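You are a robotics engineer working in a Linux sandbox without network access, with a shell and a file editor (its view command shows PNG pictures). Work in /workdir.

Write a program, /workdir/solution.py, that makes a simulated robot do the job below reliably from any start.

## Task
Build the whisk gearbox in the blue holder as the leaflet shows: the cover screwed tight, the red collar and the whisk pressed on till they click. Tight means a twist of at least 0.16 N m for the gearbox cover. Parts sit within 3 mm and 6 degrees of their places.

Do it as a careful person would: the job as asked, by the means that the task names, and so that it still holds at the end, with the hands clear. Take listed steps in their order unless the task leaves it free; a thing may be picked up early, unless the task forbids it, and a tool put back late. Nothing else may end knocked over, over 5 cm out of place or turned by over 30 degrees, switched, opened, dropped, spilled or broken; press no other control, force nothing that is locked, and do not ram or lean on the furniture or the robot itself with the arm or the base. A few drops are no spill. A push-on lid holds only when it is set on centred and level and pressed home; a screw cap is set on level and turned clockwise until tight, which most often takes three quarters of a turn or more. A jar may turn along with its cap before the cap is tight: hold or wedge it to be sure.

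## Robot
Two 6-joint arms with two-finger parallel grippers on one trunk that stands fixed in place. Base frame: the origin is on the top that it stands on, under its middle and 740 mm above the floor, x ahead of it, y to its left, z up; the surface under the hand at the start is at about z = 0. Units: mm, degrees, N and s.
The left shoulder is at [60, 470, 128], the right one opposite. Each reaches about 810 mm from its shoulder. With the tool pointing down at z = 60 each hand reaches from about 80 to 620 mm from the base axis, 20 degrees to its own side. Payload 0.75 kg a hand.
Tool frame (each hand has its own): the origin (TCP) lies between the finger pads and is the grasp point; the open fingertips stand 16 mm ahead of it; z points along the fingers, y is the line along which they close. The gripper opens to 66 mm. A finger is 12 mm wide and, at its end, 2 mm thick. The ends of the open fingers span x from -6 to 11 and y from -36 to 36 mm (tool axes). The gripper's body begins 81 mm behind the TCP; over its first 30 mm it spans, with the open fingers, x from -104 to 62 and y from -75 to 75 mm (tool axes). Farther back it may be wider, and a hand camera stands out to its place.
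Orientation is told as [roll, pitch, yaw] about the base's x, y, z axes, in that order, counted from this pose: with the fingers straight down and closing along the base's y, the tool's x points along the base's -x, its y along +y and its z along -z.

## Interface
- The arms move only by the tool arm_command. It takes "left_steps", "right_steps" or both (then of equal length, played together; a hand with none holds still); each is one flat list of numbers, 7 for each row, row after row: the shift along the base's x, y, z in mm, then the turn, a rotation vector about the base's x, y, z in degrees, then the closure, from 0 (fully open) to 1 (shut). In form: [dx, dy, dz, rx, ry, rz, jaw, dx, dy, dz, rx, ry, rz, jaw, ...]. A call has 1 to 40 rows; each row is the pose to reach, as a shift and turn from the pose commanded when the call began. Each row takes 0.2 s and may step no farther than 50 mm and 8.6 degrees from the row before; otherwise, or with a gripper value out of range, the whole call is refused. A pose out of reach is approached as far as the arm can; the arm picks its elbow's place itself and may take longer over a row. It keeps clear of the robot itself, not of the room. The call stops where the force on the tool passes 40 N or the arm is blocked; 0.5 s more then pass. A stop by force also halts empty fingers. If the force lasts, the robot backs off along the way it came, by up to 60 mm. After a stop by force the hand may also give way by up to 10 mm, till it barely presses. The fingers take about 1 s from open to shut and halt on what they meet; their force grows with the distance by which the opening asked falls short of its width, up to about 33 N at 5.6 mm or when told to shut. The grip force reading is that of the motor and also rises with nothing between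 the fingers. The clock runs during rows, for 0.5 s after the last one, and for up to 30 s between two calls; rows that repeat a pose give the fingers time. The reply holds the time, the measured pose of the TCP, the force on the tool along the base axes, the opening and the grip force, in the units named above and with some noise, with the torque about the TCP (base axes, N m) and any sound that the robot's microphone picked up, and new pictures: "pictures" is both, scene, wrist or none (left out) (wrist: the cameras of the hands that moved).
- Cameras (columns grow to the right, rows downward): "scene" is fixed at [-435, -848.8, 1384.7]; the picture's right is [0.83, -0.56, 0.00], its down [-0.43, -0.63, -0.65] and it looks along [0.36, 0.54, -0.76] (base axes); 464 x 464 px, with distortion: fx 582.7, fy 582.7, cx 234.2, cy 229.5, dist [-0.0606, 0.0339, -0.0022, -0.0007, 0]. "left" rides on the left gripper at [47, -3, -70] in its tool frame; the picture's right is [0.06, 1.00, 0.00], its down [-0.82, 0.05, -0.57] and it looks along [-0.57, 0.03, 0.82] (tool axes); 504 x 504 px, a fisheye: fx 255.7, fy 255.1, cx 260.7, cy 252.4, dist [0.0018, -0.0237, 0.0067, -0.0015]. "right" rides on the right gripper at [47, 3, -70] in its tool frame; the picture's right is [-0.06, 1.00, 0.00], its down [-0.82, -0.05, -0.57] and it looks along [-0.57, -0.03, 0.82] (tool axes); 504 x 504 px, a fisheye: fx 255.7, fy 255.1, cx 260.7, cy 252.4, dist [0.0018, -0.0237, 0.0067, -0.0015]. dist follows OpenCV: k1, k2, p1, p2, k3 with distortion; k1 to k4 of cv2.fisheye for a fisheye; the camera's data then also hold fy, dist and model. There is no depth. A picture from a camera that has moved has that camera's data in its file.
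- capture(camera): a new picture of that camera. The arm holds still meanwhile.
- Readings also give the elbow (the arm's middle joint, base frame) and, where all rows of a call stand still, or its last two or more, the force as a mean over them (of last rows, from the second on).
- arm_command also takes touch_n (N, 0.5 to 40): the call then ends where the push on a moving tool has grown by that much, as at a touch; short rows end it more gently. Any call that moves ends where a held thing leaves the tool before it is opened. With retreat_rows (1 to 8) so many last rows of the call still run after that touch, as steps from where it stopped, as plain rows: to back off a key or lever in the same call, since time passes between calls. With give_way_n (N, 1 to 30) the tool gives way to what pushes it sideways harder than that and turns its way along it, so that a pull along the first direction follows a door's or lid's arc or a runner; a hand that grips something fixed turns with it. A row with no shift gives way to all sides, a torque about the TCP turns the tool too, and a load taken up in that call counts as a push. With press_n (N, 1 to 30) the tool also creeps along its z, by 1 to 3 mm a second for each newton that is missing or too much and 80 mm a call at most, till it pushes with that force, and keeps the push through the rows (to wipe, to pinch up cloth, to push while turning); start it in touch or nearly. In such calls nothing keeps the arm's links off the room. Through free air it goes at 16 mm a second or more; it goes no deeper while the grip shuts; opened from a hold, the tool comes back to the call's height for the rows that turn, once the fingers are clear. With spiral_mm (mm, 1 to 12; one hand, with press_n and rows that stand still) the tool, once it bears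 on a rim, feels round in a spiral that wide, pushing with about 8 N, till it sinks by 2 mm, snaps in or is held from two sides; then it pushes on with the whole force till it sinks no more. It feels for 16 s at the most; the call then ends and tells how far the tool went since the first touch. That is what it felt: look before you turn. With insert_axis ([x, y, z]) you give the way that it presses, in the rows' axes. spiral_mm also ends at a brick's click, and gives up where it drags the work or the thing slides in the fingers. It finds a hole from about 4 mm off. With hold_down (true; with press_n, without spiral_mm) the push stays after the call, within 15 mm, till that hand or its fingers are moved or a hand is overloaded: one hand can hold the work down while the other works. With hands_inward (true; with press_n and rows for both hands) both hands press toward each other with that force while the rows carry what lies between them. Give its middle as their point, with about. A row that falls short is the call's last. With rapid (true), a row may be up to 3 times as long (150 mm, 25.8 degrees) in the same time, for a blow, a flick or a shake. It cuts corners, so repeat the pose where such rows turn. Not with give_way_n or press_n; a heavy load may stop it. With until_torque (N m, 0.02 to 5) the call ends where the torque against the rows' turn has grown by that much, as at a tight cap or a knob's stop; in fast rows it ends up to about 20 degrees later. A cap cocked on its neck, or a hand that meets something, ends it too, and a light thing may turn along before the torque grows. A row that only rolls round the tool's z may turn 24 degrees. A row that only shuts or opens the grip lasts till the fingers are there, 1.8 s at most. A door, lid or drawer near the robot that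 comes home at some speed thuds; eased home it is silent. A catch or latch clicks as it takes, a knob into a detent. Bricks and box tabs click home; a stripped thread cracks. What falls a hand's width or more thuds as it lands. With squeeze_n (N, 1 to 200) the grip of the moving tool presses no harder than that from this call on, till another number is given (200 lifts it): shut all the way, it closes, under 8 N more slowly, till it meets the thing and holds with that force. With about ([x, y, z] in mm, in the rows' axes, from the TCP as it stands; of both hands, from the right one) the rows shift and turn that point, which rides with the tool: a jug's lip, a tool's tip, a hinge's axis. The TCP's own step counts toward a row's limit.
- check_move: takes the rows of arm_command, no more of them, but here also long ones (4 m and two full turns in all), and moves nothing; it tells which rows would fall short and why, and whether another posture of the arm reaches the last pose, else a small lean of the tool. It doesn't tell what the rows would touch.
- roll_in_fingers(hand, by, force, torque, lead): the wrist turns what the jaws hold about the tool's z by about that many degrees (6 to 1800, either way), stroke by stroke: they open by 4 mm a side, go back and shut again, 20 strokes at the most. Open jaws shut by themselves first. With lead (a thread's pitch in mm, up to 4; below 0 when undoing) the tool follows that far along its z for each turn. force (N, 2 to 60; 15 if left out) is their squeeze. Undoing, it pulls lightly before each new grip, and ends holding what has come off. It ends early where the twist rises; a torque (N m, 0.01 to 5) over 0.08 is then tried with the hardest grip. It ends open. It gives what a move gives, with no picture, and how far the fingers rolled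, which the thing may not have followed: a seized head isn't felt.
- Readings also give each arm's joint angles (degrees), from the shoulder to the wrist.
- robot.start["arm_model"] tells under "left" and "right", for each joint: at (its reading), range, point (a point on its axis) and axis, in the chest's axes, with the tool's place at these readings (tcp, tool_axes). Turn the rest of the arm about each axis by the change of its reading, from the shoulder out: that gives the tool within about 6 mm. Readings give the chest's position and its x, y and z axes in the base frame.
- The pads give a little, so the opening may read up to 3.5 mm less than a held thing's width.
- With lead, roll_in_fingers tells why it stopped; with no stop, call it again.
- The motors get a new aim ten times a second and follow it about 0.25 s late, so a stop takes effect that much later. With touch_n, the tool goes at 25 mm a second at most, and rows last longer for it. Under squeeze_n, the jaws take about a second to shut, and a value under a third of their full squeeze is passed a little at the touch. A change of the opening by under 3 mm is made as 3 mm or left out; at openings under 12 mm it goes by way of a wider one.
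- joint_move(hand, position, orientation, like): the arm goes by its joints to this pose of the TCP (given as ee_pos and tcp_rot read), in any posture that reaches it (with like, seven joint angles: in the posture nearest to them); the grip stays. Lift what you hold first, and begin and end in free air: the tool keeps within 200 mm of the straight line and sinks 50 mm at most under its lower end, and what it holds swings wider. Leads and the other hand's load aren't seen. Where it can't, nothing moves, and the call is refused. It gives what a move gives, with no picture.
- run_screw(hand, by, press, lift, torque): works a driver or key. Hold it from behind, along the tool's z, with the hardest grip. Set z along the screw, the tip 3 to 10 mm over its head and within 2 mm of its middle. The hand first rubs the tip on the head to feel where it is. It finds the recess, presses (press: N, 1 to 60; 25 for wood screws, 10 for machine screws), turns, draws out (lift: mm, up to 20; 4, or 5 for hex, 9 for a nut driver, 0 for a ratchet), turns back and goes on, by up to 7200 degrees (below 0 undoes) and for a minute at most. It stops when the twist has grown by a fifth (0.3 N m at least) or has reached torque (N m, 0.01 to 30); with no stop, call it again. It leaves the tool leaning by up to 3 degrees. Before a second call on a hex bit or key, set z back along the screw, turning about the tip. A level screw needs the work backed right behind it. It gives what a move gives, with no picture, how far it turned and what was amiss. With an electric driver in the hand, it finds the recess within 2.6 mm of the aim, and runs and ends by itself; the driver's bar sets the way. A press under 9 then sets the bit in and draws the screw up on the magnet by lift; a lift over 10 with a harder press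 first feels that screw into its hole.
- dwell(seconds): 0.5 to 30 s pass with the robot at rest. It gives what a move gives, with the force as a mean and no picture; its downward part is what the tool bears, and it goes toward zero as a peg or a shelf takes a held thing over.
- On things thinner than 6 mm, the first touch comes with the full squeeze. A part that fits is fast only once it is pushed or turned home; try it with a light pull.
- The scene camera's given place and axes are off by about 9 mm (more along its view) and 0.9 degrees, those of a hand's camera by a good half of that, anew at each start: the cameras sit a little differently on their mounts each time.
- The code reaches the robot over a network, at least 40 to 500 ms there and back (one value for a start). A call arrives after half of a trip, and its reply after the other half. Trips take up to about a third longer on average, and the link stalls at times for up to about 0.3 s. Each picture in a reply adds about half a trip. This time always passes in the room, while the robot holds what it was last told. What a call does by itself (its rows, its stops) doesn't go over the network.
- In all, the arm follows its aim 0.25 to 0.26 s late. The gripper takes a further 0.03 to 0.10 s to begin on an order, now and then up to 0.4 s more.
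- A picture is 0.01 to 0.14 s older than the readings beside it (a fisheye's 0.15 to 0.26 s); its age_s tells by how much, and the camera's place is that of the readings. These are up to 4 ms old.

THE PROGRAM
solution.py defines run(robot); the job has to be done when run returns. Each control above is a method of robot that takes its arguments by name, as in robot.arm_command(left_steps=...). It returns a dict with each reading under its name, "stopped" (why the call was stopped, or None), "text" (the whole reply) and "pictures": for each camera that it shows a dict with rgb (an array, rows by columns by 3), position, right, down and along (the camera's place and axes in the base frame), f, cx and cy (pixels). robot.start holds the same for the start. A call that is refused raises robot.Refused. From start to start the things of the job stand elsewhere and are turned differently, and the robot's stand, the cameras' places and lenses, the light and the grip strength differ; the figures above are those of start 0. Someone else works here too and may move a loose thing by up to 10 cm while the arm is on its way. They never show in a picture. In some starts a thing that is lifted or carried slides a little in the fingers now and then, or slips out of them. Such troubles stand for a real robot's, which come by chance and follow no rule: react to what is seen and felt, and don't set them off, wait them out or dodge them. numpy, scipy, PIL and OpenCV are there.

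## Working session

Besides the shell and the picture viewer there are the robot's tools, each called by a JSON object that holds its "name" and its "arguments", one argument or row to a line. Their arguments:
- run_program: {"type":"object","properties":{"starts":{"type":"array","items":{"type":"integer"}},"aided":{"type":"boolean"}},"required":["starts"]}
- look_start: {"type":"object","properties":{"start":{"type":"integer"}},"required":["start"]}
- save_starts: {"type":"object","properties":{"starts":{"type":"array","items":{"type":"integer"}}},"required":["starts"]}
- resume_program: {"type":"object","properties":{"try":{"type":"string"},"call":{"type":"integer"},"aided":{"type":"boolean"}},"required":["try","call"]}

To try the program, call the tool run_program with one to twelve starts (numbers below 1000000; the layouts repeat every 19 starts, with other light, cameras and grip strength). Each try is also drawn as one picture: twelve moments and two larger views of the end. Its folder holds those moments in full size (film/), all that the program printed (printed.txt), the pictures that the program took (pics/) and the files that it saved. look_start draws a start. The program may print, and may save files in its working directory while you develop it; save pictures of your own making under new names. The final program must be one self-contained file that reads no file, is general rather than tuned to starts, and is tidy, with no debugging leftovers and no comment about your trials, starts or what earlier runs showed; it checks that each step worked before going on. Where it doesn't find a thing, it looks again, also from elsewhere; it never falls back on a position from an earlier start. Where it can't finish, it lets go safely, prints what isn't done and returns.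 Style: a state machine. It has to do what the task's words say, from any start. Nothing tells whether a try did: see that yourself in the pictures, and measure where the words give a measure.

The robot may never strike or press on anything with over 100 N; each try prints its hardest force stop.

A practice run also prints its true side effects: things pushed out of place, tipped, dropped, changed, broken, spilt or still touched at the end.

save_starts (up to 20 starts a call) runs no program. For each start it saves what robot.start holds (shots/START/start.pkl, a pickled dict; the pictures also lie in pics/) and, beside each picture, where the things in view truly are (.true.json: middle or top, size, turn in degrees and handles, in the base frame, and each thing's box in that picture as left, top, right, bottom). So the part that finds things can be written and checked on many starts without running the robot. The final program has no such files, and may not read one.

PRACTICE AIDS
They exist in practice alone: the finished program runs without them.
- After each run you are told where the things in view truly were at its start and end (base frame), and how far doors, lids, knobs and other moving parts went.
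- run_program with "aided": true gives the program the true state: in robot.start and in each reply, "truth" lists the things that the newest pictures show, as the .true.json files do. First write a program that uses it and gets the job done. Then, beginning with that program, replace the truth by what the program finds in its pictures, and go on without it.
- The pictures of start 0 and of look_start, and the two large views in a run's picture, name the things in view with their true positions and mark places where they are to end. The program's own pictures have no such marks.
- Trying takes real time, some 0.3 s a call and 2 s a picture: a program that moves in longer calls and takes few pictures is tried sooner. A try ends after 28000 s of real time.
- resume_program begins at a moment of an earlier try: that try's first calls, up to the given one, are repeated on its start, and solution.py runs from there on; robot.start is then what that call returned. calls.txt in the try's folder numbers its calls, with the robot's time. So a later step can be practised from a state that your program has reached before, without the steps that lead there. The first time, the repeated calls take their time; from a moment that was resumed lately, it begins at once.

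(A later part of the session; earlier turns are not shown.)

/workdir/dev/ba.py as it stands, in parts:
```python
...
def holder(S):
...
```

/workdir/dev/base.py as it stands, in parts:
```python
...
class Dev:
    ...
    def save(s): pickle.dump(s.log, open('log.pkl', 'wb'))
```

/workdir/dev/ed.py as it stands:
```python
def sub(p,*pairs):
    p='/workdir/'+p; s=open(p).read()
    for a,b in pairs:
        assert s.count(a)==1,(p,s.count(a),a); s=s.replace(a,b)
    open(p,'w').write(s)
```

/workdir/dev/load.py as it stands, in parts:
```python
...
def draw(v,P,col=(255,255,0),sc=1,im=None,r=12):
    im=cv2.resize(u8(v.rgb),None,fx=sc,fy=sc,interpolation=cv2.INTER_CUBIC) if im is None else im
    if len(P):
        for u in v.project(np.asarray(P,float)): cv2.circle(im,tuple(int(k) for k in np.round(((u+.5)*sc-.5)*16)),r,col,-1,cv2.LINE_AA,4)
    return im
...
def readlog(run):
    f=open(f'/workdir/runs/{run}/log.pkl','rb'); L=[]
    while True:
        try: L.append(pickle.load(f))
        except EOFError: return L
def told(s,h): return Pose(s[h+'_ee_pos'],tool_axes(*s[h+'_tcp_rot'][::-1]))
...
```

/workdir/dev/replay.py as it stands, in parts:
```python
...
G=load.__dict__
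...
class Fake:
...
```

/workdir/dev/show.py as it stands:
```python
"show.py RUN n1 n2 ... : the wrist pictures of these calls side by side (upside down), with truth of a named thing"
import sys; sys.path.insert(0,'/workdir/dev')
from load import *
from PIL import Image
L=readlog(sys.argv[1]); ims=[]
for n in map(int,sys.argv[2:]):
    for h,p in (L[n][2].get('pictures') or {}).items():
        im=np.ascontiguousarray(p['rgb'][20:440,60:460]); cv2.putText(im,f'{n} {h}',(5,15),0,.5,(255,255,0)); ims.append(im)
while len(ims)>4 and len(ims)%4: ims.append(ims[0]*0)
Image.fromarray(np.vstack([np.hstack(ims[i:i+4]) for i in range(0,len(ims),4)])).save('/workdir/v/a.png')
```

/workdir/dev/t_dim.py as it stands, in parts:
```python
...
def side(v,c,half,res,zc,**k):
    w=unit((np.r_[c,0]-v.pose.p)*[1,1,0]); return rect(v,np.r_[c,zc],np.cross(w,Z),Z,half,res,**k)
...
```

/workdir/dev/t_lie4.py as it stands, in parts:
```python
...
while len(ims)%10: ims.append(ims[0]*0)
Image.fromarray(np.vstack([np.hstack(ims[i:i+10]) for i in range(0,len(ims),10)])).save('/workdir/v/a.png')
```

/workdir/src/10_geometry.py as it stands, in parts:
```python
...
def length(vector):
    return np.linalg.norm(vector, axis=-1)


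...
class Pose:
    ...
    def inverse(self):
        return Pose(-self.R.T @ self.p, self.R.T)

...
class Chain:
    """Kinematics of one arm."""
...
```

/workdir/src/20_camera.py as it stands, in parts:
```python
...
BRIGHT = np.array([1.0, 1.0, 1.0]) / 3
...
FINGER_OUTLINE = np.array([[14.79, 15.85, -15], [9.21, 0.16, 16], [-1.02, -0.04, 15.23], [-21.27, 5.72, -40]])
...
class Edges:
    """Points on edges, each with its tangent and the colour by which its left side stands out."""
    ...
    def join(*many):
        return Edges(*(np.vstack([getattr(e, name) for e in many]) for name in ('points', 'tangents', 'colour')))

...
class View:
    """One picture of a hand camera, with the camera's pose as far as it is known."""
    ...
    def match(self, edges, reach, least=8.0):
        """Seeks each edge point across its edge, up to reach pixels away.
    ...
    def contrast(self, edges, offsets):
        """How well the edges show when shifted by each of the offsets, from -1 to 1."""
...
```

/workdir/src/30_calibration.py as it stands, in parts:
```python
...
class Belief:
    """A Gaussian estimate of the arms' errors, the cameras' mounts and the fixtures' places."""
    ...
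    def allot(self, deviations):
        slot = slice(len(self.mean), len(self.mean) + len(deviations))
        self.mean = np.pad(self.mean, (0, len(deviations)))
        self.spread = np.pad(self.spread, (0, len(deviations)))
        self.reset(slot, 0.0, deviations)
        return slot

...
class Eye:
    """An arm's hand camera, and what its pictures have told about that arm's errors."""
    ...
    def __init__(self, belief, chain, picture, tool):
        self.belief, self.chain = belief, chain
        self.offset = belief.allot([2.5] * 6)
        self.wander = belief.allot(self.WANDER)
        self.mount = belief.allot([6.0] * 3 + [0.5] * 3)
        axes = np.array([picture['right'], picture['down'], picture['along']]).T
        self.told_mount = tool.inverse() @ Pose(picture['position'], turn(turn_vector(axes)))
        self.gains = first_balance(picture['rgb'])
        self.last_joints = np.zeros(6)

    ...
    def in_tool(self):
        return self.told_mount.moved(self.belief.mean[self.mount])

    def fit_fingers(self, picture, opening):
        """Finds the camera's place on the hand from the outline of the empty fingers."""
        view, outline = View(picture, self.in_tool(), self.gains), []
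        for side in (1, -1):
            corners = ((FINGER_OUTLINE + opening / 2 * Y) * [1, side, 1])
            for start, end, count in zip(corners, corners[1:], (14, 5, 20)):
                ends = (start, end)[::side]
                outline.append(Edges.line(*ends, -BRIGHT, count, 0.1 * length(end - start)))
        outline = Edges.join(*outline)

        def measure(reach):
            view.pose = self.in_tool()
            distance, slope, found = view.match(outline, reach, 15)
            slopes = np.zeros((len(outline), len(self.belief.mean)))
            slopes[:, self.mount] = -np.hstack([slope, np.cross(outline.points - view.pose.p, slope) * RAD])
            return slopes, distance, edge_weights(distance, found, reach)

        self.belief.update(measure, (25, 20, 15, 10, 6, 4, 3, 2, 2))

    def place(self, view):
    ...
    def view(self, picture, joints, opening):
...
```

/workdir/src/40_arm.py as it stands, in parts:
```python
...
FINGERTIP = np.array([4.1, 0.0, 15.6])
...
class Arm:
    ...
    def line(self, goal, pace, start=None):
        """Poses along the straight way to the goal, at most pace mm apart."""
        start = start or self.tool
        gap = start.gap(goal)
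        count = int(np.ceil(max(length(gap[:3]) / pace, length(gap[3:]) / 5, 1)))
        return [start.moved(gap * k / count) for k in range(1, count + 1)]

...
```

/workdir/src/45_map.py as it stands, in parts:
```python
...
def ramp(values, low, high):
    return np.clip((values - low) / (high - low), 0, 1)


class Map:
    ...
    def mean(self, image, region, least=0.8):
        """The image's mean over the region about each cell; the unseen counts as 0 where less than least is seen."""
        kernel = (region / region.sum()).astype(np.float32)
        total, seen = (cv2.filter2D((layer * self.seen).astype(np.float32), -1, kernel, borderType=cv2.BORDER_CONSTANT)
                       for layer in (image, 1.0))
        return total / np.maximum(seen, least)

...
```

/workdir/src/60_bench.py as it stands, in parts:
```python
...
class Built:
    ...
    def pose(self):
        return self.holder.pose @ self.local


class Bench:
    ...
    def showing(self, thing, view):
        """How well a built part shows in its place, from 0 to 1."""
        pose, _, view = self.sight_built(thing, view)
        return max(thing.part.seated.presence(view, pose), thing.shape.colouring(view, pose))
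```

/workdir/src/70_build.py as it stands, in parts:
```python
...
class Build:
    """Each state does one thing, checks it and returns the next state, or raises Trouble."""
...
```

```bash
cd /workdir; cat > dev/t_cal.py <<'EOF'
import sys; sys.path.insert(0,'/workdir/dev')
from replay import *
np.set_printoptions(precision=1,suppress=True,linewidth=220)
for d in sorted(glob.glob(f'/workdir/runs/{sys.argv[1]}*')):
    run=d.split('/')[-1]; ns=sorted(int(f.split('_')[-1][:-4]) for f in glob.glob(d+'/state_*.pkl'))
    L=readlog(run); R=Fake(L); b0=Build(R)
    b1=G['load_state'](f'{d}/state_{ns[0]}.pkl',R)[1]; b2=G['load_state'](f'{d}/state_{ns[-1]}.pkl',R)[1]
    print(run,'holder',b1.bench.holder.pose.p[:2],b2.bench.holder.pose.p[:2])
    for k in (0,1):
        print('  ',b0.arms[k].side[0],*(b.bench.belief.mean[b.arms[k].eye.mount] for b in (b0,b1,b2)),'off',b1.bench.belief.mean[b1.arms[k].eye.offset],b2.bench.belief.mean[b2.arms[k].eye.offset], 'op',L[0][2][b0.arms[k].side+'_opening'])
EOF
python dev/t_cal.py 037
```

```text
037_start100 holder [248.9  13.6] [250.6  11.6]
   l [ 0.7  4.2 -3.3 -0.5  0.4 -0.2] [ 0.7  4.1 -3.3 -0.6  0.4 -0.3] [ 0.4  4.3 -3.4 -0.5  0.7 -0.2] off [ 0.4  0.3 -0.5 -1.6  1.3  3.4] [ 0.3  0.5 -0.9 -1.6  1.2  3.1] op 66.1
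   r [ 5.4  1.5  0.9  0.4 -0.1  0.5] [5.2 1.6 0.8 0.4 0.  0.5] [5.1 1.7 0.7 0.5 0.2 0.6] off [ 1.3  1.1 -1.  -1.2 -0.8 -2.6] [ 1.   0.7 -0.3 -1.1 -1.1 -2.7] op 66.1
037_start101 holder [200.8 -36.3] [200.6 -38.4]
   l [-6.6  2.3 10.  -0.4 -0.4  0.4] [-6.5  2.2 10.  -0.4 -0.4  0.4] [-6.5  2.4 10.  -0.2 -0.4  0.4] off [-0.5 -0.6  0.9  0.6 -0.1  4.1] [-0.2 -0.1  0.   0.3  0.3  3.6] op 66.0
   r [-5.2 -1.7  0.2  0.  -0.5  0.1] [-5.3 -2.   0.  -0.1 -0.4  0. ] [-5.3 -1.9  0.1 -0.1 -0.4  0. ] off [-0.6  0.5 -0.7  1.4  0.3 -2.2] [-0.5  0.3 -0.5  1.2  0.5 -1.3] op 66.0
037_start102 holder [236.7  13.6] [243.8  11.8]
   l [-3.2  0.3 12.2 -0.2 -0.1  0.4] [-3.7  1.4 11.2  0.3  0.3  0.9] [-4.6  4.6 10.1  0.5  0.4  2.9] off [ 0.9 -0.1 -0.7 -2.2  1.5  1.1] [ 0.7  1.1 -2.2 -2.2  1.6  2.4] op 66.1
   r [-3.4 -0.1 -2.1  0.3  0.2  0.1] [-3.4  0.  -2.1  0.4  0.2  0.2] [-3.4 -0.  -2.   0.4  0.2  0.2] off [-0.3  0.3 -0.8  2.6  3.6 -2. ] [-1.2  0.3 -0.9  2.6  3.7 -2.4] op 66.1
037_start103 holder [250.  -93.8] [251.1 -91.8]
   l [ 8.1  3.7 -5.4 -0.  -0.7 -0.3] [ 7.9  3.8 -5.6  0.  -0.5 -0.2] [ 8.   4.  -5.5  0.1 -0.6 -0.2] off [ 0.2  0.8 -1.2  1.  -0.6  1.7] [ 0.1  0.4 -0.7  0.9 -0.6  1.6] op 66.0
   r [ 3.3 -3.8  0.6  0.4 -0.1  0.1] [ 3.2 -3.7  0.6  0.4 -0.   0.2] [ 3.1 -3.8  0.5  0.4  0.   0.1] off [-0.2 -0.1  0.1 -0.6  0.5  2.2] [-0.2  0.2 -0.3 -0.6  0.5  2.1] op 66.0
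037_start104 holder [240.7   8.6] [245.6   7.2]
   l [-5.7 -9.8  1.   0.1 -0.1 -0.7] [-5.6 -9.8  1.1  0.1 -0.2 -0.7] [-5.7 -9.5  0.8  0.3 -0.1 -0.6] off [ 0.1 -0.6  0.7  2.7 -0.1 -2.4] [-0.4 -0.1  0.   2.8 -0.  -2.9] op 65.9
   r [-3.  -2.6  7.4  0.6 -0.2  0.2] [-3.  -2.5  7.3  0.6 -0.2  0.3] [-3.  -2.5  7.3  0.6 -0.2  0.2] off [ 0.2  0.1  0.3 -1.   2.5  0.2] [-0.4  0.   0.3 -1.1  2.5 -0.2] op 65.9
037_start105 holder [247.8  12.1] [250.9  12.3]
   l [ 2.7  1.6 -2.  -0.2  0.1  0.7] [ 2.7  1.8 -2.  -0.2  0.1  0.8] [ 2.6  2.2 -2.1  0.1  0.2  0.9] off [ 0.6  0.   0.1 -1.7  0.6 -2.8] [ 0.3  0.3 -0.3 -1.9  0.7 -3.3] op 66.0
   r [-7.1  3.1 -0.3  0.7 -0.3  1.5] [-7.   3.  -0.2  0.6 -0.4  1.5] [-7.   2.9 -0.2  0.6 -0.3  1.4] off [ 0.6  0.8 -1.  -0.4  0.  -2.5] [ 0.3  1.  -1.3 -0.4  0.1 -2.5] op 66.0
037_start106 holder [244.4   6.8] [245.4   6.8]
   l [ 0.4 -1.4  0.5  0.2  0.3 -0.1] [ 0.6 -2.   1.2  0.   0.2 -0.4] [ 1.2 -2.5  7.3  0.3  0.5 -1. ] off [-1.9 -0.1  1.7  5.7  0.2 -2.7] [-1.9 -0.   0.4  5.3  1.1 -3. ] op 66.0
   r [ 9.3  1.5 -8.9  0.2 -0.9 -0.3] [ 9.4  1.7 -8.8  0.3 -0.9 -0.2] [ 9.3  1.3 -9.1  0.2 -0.8 -0.3] off [ 1.   0.3  0.  -2.1  1.2  1.6] [ 0.7  0.1  0.4 -2.2  0.8  1.2] op 66.0
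037_start107 holder [245.1  65.3] [248.8  64.1]
   l [ 3.   1.6 -7.1  0.1 -0.4 -0.2] [ 3.1  1.7 -7.1  0.1 -0.5 -0.1] [ 3.1  2.2 -7.   0.4 -0.5 -0. ] off [-1.1 -1.5  1.4  2.1  0.8  3.5] [-1.2 -0.9  0.6  1.9  1.2  3.6] op 65.9
   r [-2.2  7.3  1.1  0.1 -0.5 -0.2] [-2.1  7.3  1.1  0.1 -0.5 -0.2] [-1.8  6.5  1.1 -0.3 -0.7 -0.5] off [-0.3 -0.2 -0.2  3.6 -0.7 -2.5] [-0.5 -0.2 -0.3  3.3 -0.5 -2.7] op 65.9
037_start108 holder [252.   10.1] [252.6  10.5]
   l [-2.5 -1.6  7.1  0.1 -0.2 -0.5] [-2.5 -1.5  7.1  0.1 -0.2 -0.5] [-2.5 -1.1  6.9  0.4 -0.1 -0.4] off [ 0.7  0.4 -0.2 -1.6 -1.1 -0.5] [ 0.6  0.5 -0.3 -1.7 -1.  -0.5] op 66.0
   r [ 3.6 -0.7  4.6  0.1 -0.4  0.1] [ 3.6 -0.5  4.6  0.1 -0.3  0.2] [ 3.4 -0.7  4.4  0.1 -0.2  0.1] off [ 0.2  0.8 -1.1 -0.5  0.4  0. ] [ 0.1  0.6 -0.8 -0.4  0.1  0. ] op 66.0
037_start109 holder [194.1 -41.3] [197.1 -41.5]
   l [ 3.9  2.4  0.4 -0.4 -0.1  0.3] [ 3.8  2.6  0.2 -0.3  0.1  0.3] [ 3.7  2.8  0.1 -0.2  0.1  0.4] off [-0.5 -0.  -0.1  2.4  0.8  2.2] [-0.7  0.  -0.   2.4  0.5  1.9] op 66.0
   r [ 3.4 -2.   0.1  0.1 -0.7  0.1] [ 3.5 -1.7  0.2  0.3 -0.8  0.2] [ 3.4 -2.2  0.1  0.  -0.7  0. ] off [ 0.8  0.2 -0.4 -1.3  1.2 -0.3] [ 0.5  0.1 -0.3 -1.3  1.  -0.5] op 66.0
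037_start110 holder [203.3 -41.8] [201.  -41.2]
   l [-6.4 -0.6 11.8  0.1 -0.2 -0.1] [-6.4 -0.6 11.9  0.2 -0.2 -0. ] [-6.5 -0.5 11.8  0.2 -0.1 -0. ] off [-1.7  0.8 -0.5  3.5  0.6 -0.9] [-1.2  0.2  0.4  3.1  0.1 -0.3] op 66.1
   r [  5.7   2.8 -14.4   0.1   0.1   0.1] [  6.7   3.6 -13.    0.2  -0.7   0.4] [  6.9   2.8 -12.5   0.   -0.7   0.1] off [-0.9 -0.3  1.   1.6 -1.1 -0.3] [-0.6  0.1  0.6  1.1 -1.4  0.1] op 66.1
037_start111 holder [246.1 -87.4] [250.2 -88.8]
   l [ 3.2 -2.8 -6.6 -0.6 -0.1 -0.4] [ 3.  -2.7 -6.8 -0.6  0.  -0.3] [ 3.  -2.7 -6.7 -0.6 -0.  -0.4] off [ 0.9  0.5 -0.6 -2.2  1.   1.9] [ 0.5  0.5 -0.8 -2.1  0.8  1.3] op 66.0
   r [ 7.7  2.7 -7.8  0.6 -0.3  0.1] [ 7.6  2.8 -7.9  0.6 -0.2  0.2] [ 7.5  2.5 -7.9  0.5 -0.1  0.1] off [ 1.1  0.3 -0.4 -0.5 -0.3 -0.4] [ 0.4  0.3 -0.4 -0.6 -0.3 -1. ] op 66.0
```

```bash
cd /workdir; cat > dev/t_fing.py <<'EOF'
import sys; sys.path.insert(0,'/workdir/dev')
from replay import *
from PIL import Image
def outline(op):
    P=[]
    for side in (1,-1):
        c=(FINGER_OUTLINE+op/2*Y)*[1,side,1]
        for a,b in zip(c,c[1:]): P+=list(np.linspace(a,b,14))
    return np.array(P)
ims=[]
for arg in sys.argv[1:]:
    run,k=arg.split(':'); L=readlog(run); b=Build(Fake(L)); a=b.arms[int(k)]
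    v=View(a.picture,a.eye.in_tool(),a.eye.gains); im=draw(v,outline(a.opening),sc=1,r=16)
    v.pose=a.eye.told_mount; im=draw(v,outline(a.opening),col=(255,0,0),sc=1,im=im,r=12); cv2.putText(im,arg,(5,15),0,.5,(255,255,0)); ims.append(im)
while len(ims)%3: ims.append(ims[0]*0)
Image.fromarray(np.vstack([np.hstack(ims[i:i+3]) for i in range(0,len(ims),3)])).save('/workdir/v/a.png')
EOF
python dev/t_fing.py 037_start102:0 037_start106:0 037_start110:1 037_start110:0 037_start100:0 037_start101:1
```

```text
(no output)
```

View /workdir/v/a.png

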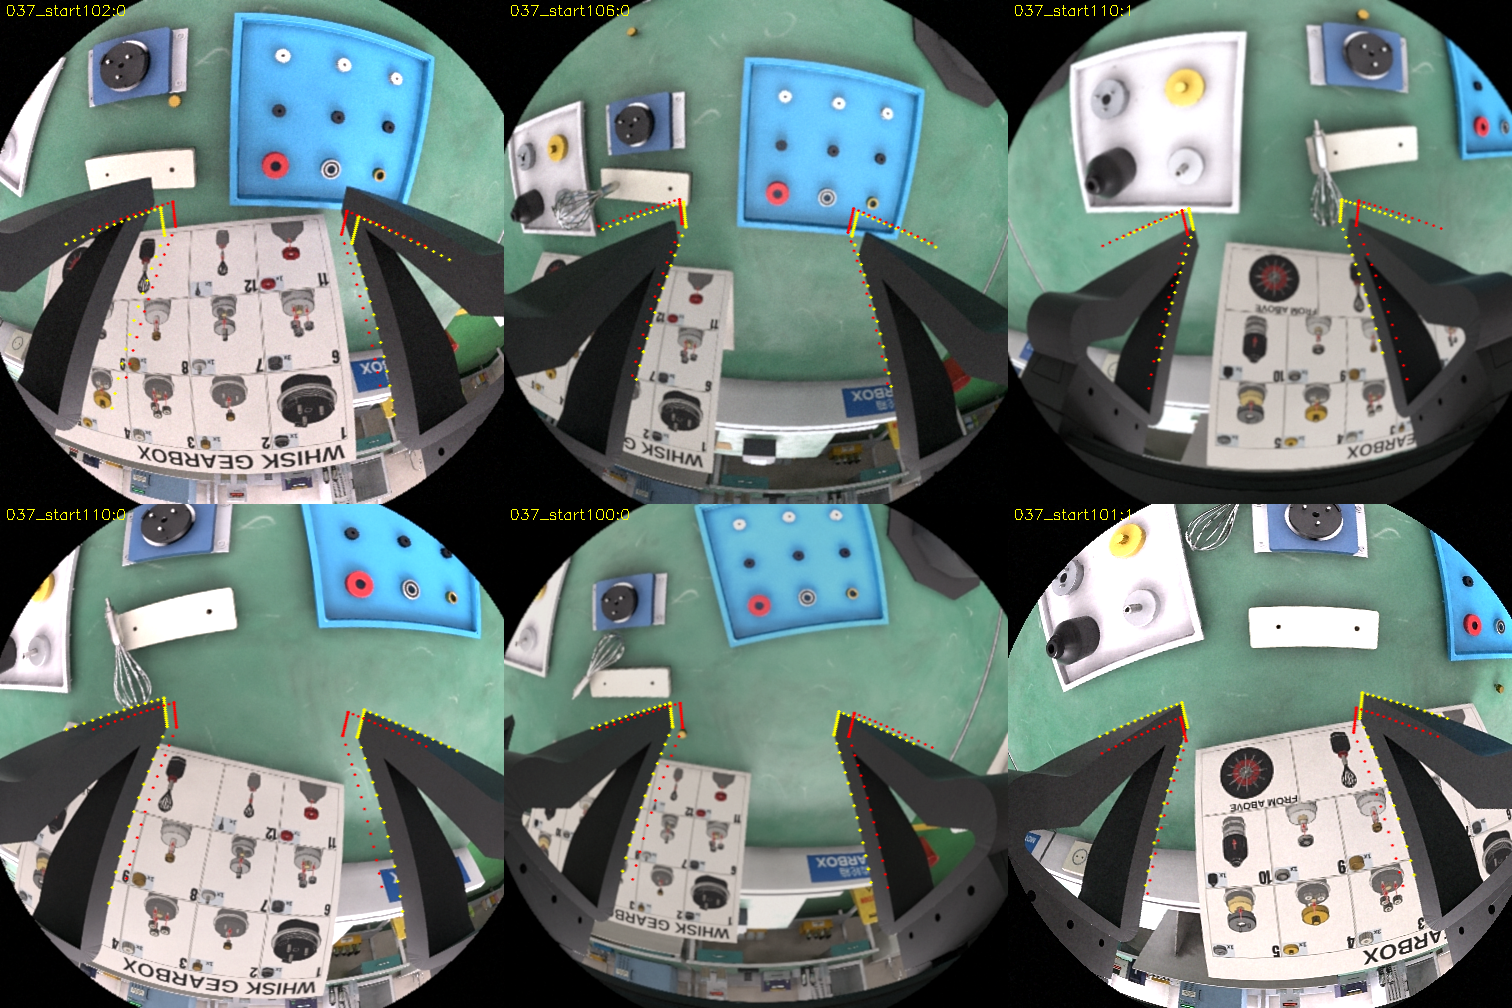

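{"name": "save_starts", "arguments": {
  "starts": [200,201,202,203,204,205,206,207,208,209,210,211,212,213,214,215,216,217,218,219]
}}

```text
shots/200: start.pkl, pics/000_scene.true.json, pics/000_right.true.json, pics/000_left.true.json
shots/201: start.pkl, pics/000_scene.true.json, pics/000_right.true.json, pics/000_left.true.json
shots/202: start.pkl, pics/000_scene.true.json, pics/000_right.true.json, pics/000_left.true.json
shots/203: start.pkl, pics/000_scene.true.json, pics/000_right.true.json, pics/000_left.true.json
shots/204: start.pkl, pics/000_scene.true.json, pics/000_right.true.json, pics/000_left.true.json
shots/205: start.pkl, pics/000_scene.true.json, pics/000_right.true.json, pics/000_left.true.json
shots/206: start.pkl, pics/000_scene.true.json, pics/000_right.true.json, pics/000_left.true.json
shots/207: start.pkl, pics/000_scene.true.json, pics/000_right.true.json, pics/000_left.true.json
shots/208: start.pkl, pics/000_scene.true.json, pics/000_right.true.json, pics/000_left.true.json
shots/209: start.pkl, pics/000_scene.true.json, pics/000_right.true.json, pics/000_left.true.json
shots/210: start.pkl, pics/000_scene.true.json, pics/000_right.true.json, pics/000_left.true.json
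shots/211: start.pkl, pics/000_scene.true.json, pics/000_right.true.json, pics/000_left.true.json
shots/212: start.pkl, pics/000_scene.true.json, pics/000_right.true.json, pics/000_left.true.json
shots/213: start.pkl, pics/000_scene.true.json, pics/000_right.true.json, pics/000_left.true.json
shots/214: start.pkl, pics/000_scene.true.json, pics/000_right.true.json, pics/000_left.true.json
shots/215: start.pkl, pics/000_scene.true.json, pics/000_right.true.json, pics/000_left.true.json
shots/216: start.pkl, pics/000_scene.true.json, pics/000_right.true.json, pics/000_left.true.json
shots/217: start.pkl, pics/000_scene.true.json, pics/000_right.true.json, pics/000_left.true.json
shots/218: start.pkl, pics/000_scene.true.json, pics/000_right.true.json, pics/000_left.true.json
shots/219: start.pkl, pics/000_scene.true.json, pics/000_right.true.json, pics/000_left.true.json
```

```bash
cd /workdir; cat > /tmp/e.py <<'EOF'
import sys; sys.path.insert(0,'/workdir/dev')
from ed import sub
sub('src/30_calibration.py',
("""        outline = Edges.join(*outline)

        def measure(reach):
            view.pose = self.in_tool()
""","""        outline = Edges.join(*outline)
        light = view.showing(cv2.GaussianBlur(70 * ramp(view.rgb.max(-1, keepdims=True), 80, 120).repeat(3, -1), (0, 0), 3))
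        shift = np.zeros(3)
        for step, count in ((2.0, 13), (0.7, 4)):
            shifts = shift + step * np.mgrid[-count:count + 1, -count:count + 1, -count:count + 1].reshape(3, -1).T
            shift = shifts[light.contrast(outline, -shifts).argmax()]
        self.belief.mean[self.mount][:3] = shift

        def measure(reach):
            view.pose = self.in_tool()
"""),
("(25, 20, 15, 10, 6, 4, 3, 2, 2))","(6, 4, 3, 2, 2))"),
("self.mount = belief.allot([6.0] * 3 + [0.5] * 3)","self.mount = belief.allot([4.0] * 3 + [0.5] * 3)"))
EOF
python /tmp/e.py; grep -n "def moved" -A6 src/10_geometry.py; cat > dev/t_fing2.py <<'EOF'
import sys,time; sys.path.insert(0,'/workdir/dev')
from replay import *
def outline(op):
    E=[]
    for side in (1,-1):
        c=(FINGER_OUTLINE+op/2*Y)*[1,side,1]
        for a,b,n in zip(c,c[1:],(14,5,20)): E.append(Edges.line(*(a,b)[::side],-BRIGHT,n,.1*length(b-a)))
    return E
S={}
for f in glob.glob('/workdir/shots/*/start.pkl'): S[int(f.split('/')[-2])]=pickle.load(open(f,'rb'))
for d in glob.glob('/workdir/runs/03[1-9]*')+glob.glob('/workdir/runs/04*'):
    try: s=pickle.load(open(d+'/log.pkl','rb'))[2]
    except Exception: continue
    if s['clock']==0: S[int(d.split('start')[1].split('_')[0])]=s
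M=[]
for n,s in sorted(S.items()):
    class R: start=s
    t=time.time(); b=Build(R)
    for a in b.arms:
        v=View(a.picture,a.eye.in_tool(),a.eye.gains); fits=[]; ds=[]
        for e in outline(a.opening):
            d,_,f=v.match(e,3,15); fits.append((f&(abs(d)<.8)).mean()); ds+=list(d[f])
        m=b.bench.belief.mean[a.eye.mount]; M.append(m)
        if min(fits)<.7 or length(m[:3])>15: print(n,a.side,m,np.array(fits),'rms %.2f'%np.sqrt(np.mean(np.square(ds))),round(time.time()-t,1))
print(len(M),np.mean(M,0),np.std(M,0),np.abs(M).max(0))
EOF
python dev/t_fing2.py
```

```text
89:    def moved(self, gap):
90-        return Pose(self.p + gap[:3], turn(gap[3:]) @ self.R)
91-
92-    def at_height(self, z):
93-        return Pose([self.p[0], self.p[1], z], self.R)
94-
95-
8 right [-10.3  -0.3   7.5   0.2   0.3  -0.1] [1.  1.  0.9 1.  0.6 0.9] rms 0.27 0.9
9 right [  5.4   1.9 -14.6  -0.    0.1   0.4] [0.9 1.  1.  1.  1.  1. ] rms 0.12 1.0
12 right [ 1.7 -0.1 -5.3 -0.  -0.2  0.3] [1.  1.  0.8 1.  1.  0.5] rms 0.64 1.0
14 right [-2.3  6.5  5.9 -0.4 -0.4 -0. ] [0.6 1.  0.7 1.  1.  0.9] rms 0.16 0.9
16 right [  5.7  -7.7 -15.6   0.3  -0.4   0.4] [1. 1. 1. 1. 1. 1.] rms 0.12 1.0
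38 right [-0.8 -2.5 -6.2 -0.1  0.1  0.5] [1.  0.2 0.9 1.  1.  1. ] rms 0.58 0.9
48 right [-2.3 -1.1  1.5  0.1 -0.1  1.1] [0.9 0.6 1.  1.  1.  0.9] rms 0.38 1.0
49 right [-2.6 -1.4  4.8  0.3  0.1 -0.2] [1.  1.  1.  1.  1.  0.7] rms 0.34 1.0
57 left [ 1.6  0.1  1.   0.1  0.  -0.3] [1.  1.  0.9 1.  1.  0.7] rms 0.59 1.0
103 right [ 3.3 -3.8  0.6  0.4 -0.1  0.1] [0.6 0.2 0.8 1.  1.  0.9] rms 0.42 1.0
105 right [-6.8  1.6  0.7  0.4 -0.2  0.5] [0.7 0.6 1.  0.8 1.  0.9] rms 0.41 1.1
109 right [ 3.4 -2.   0.1  0.1 -0.7  0.1] [0.9 0.4 0.8 1.  1.  0.9] rms 0.33 1.0
110 right [12.4  0.2 -9.2  0.  -0.2  0. ] [1.  1.  0.8 1.  1.  0.9] rms 0.16 0.9
200 right [ 3.4 -0.8 -9.2  0.6  0.3 -0.2] [1.  0.6 0.9 1.  1.  0.9] rms 0.35 1.0
201 right [-1.  -6.5 -7.1 -0.1  0.1  0.6] [1.  1.  0.9 1.  1.  0.6] rms 0.51 1.1
206 left [ 10.5  -0.1 -13.1  -0.2  -0.2  -0.6] [1.  1.  0.8 1.  1.  0.7] rms 0.52 1.0
138 [ 0.   0.4 -0.3 -0.  -0.2 -0. ] [4.6 3.4 5.7 0.3 0.3 0.4] [12.5  9.8 15.6  0.9  0.9  1.1]
```

```bash
cd /workdir; cat > dev/t_fing3.py <<'EOF'
import sys,time; sys.path.insert(0,'/workdir/dev')
from replay import *
np.set_printoptions(precision=2,suppress=True,linewidth=220)
for d in sorted(glob.glob('/workdir/runs/037*')):
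    L=readlog(d.split('/')[-1])
    for h in ('left','right'):
        T=[]; ch=Chain(L[0][2],h)
        for n,k,o in L[:21]:
            p=(o.get('pictures') or {}).get(h)
            if p is None or h+'_opening' not in o: continue
            if not T: p0=p; t0=told(o,h)
            e=Eye(Belief(),ch,p0,t0); e.fit_fingers(p,o[h+'_opening']); T.append(e.in_tool().inverse()(FINGERTIP))
        T=np.array(T); print(d[-3:],h[0],len(T),'first-median',T[0]-np.median(T,0),'maxdev',np.abs(T-np.median(T,0)).max(0))
EOF
python dev/t_fing3.py
```

```text
100 l 5 first-median [-0.01 -0.01 -0.02] maxdev [0.04 0.02 0.04]
100 r 5 first-median [ 0.01 -0.01  0.04] maxdev [0.03 0.05 0.1 ]
101 l 5 first-median [-0.03  0.04 -0.04] maxdev [0.03 0.04 0.04]
101 r 5 first-median [ 0.02 -0.01  0.  ] maxdev [0.04 0.04 0.09]
102 l 5 first-median [-0.01  0.    0.  ] maxdev [0.02 0.04 0.08]
102 r 5 first-median [0.01 0.02 0.  ] maxdev [0.05 0.05 0.06]
103 l 5 first-median [-0.   -0.02  0.02] maxdev [0.02 0.02 0.07]
103 r 5 first-median [0.06 0.04 0.  ] maxdev [0.06 0.04 0.05]
104 l 5 first-median [ 0.   -0.03  0.02] maxdev [0.14 0.28 0.33]
104 r 5 first-median [0.01 0.   0.02] maxdev [0.02 0.03 0.02]
105 l 5 first-median [-0.01  0.    0.  ] maxdev [0.02 0.02 0.03]
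105 r 5 first-median [ 0.01 -0.03  0.03] maxdev [0.01 0.03 0.05]
106 l 5 first-median [-0.04 -0.    0.01] maxdev [0.04 0.06 0.1 ]
106 r 5 first-median [ 0.    0.   -0.11] maxdev [0.06 0.06 0.17]
107 l 5 first-median [-0.    0.   -0.01] maxdev [0.02 0.03 0.08]
107 r 5 first-median [-0.03  0.04 -0.04] maxdev [0.04 0.04 0.15]
108 l 5 first-median [-0.  0.  0.] maxdev [0.02 0.02 0.03]
108 r 5 first-median [0.01 0.   0.  ] maxdev [0.02 0.01 0.02]
109 l 7 first-median [-0.01 -0.01  0.03] maxdev [0.03 0.02 0.06]
109 r 5 first-median [ 0.02  0.   -0.04] maxdev [0.02 0.04 0.11]
110 l 5 first-median [-0.01 -0.02 -0.02] maxdev [0.01 0.02 0.05]
110 r 5 first-median [ 0.   -0.01  0.04] maxdev [0.04 0.08 0.06]
111 l 5 first-median [-0.03 -0.    0.05] maxdev [0.03 0.04 0.05]
111 r 5 first-median [ 0.02  0.   -0.  ] maxdev [0.03 0.03 0.07]
```

```bash
cd /workdir; python dev/show.py 037_start100 27 29 33 34 35 37 38 39 40 41 44 57; sed -n '/^\(3[0-9]\|4[0-4]\) /p' runs/037_start100/moves.txt | cut -c1-200
```

```text
30 l 4 goal [264.1  12.5  68. ] err [ 1.6 -1.4  5.6 -0.1 -0.1 -0.2] F [ 7.8 -9.1  0.2] op 10.1 q [ 54.1  48.9  50.3  32.5 101.9  52.9]  
31 l 3 goal [264.4  12.3  66.4] err [ 0.9 -0.3  3.5 -0.1  0.  -0.2] F [  7.  -11.2  -0.2] op 10.1 q [ 54.1  48.8  51.1  32.5 101.3  52.4]  
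32 l 2 goal [264.4  12.3  64.6] err [ 0.6 -0.4  3.5 -0.2 -0.1 -0.2] F [  7.  -10.2  -0.9] op 10.1 q [ 54.1  48.8  51.4  32.5 100.9  52.2]  
33 l 2 goal [264.4  12.3  63.9] err [ 0.1  0.3  1.8 -0.2 -0.1 -0.2] F [ 4.1 -5.1  1.9] op 10.1 q [ 54.1  48.7  52.1  32.4 100.4  51.9]  
34 l 5 goal [264.4  12.3  55.9] err [ 0.2  0.4  2.9 -0.3  0.7  0.2] F [ 5.4 -5.2 15.5] op 10.1 q [53.9 49.2 52.8 33.  99.6 51.4] {'contact': True} 
35 l 4 goal [264.6  12.1  74.4] err [-0.1  1.1 -5.1  0.4  0.4  0.1] F [ 0.9 -2.  -4.2] op 10.1 q [ 54.   48.8  51.4  32.6 101.4  52.8]  
36 l 2 goal [265.6  11.3  64.7] err [ 0.7  0.8 -2.6  0.5  0.3  0.4] F [-8.9 13.  -0.4] op 10.1 q [ 54.5  51.7  47.2  31.5 104.2  50.6]  
37 l 3 goal [265.7  11.2  68.4] err [ 0.2  0.2 -2.3  0.1  0.4 -0.2] F [ 0.8 -2.6 -4.4] op 10.1 q [ 54.6  51.6  46.6  31.6 104.8  50.3]  
38 l 5 goal [265.7  11.2  56.9] err [-0.6 -0.2  1.9 -0.4  0.2  0.1] F [ 7.5 -9.4 10. ] op 10.1 q [ 54.6  51.4  48.3  31.6 103.   49.5] {'contact': True} 
39 l 5 goal [265.7  11.3  75.4] err [ 0.7  0.  -1.2  0.2  0.   0.3] F [ 1.5 -3.1 -5.1] op 10.1 q [ 54.6  51.1  45.9  31.5 105.6  51.4]  
40 l 3 goal [264.7  13.2  67.7] err [-0.2  0.  -0.7  0.2 -0.2  0. ] F [  9.7 -14.6  -1. ] op 10.1 q [53.7 46.5 56.  33.2 97.2 54.4]  
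41 l 5 goal [265.   13.   58.7] err [-0.3 -0.3  0.3  0.1 -0.   0.1] F [ 1.8 -3.   4.9] op 10.1 q [53.6 47.1 56.4 33.3 96.3 54. ] {'contact': True} 
42 l 1 goal [264.6  12.8  58.9] err [-0.1 -0.1 -0.1 -0.1 -0.   0.1] F [ 1.1 -2.3  5.1] op 10.1 q [53.6 47.1 56.6 33.4 96.2 53.9]  
44 l 7 goal [282.6  14.2  79.9] err [-1.9 -0.7  0.3 -0.1 -0.2 -0.2] F [-9.3 11.7 -0.5] op 16.2 q [ 52.3  48.7  49.2  33.4 101.9  55.7]  
```

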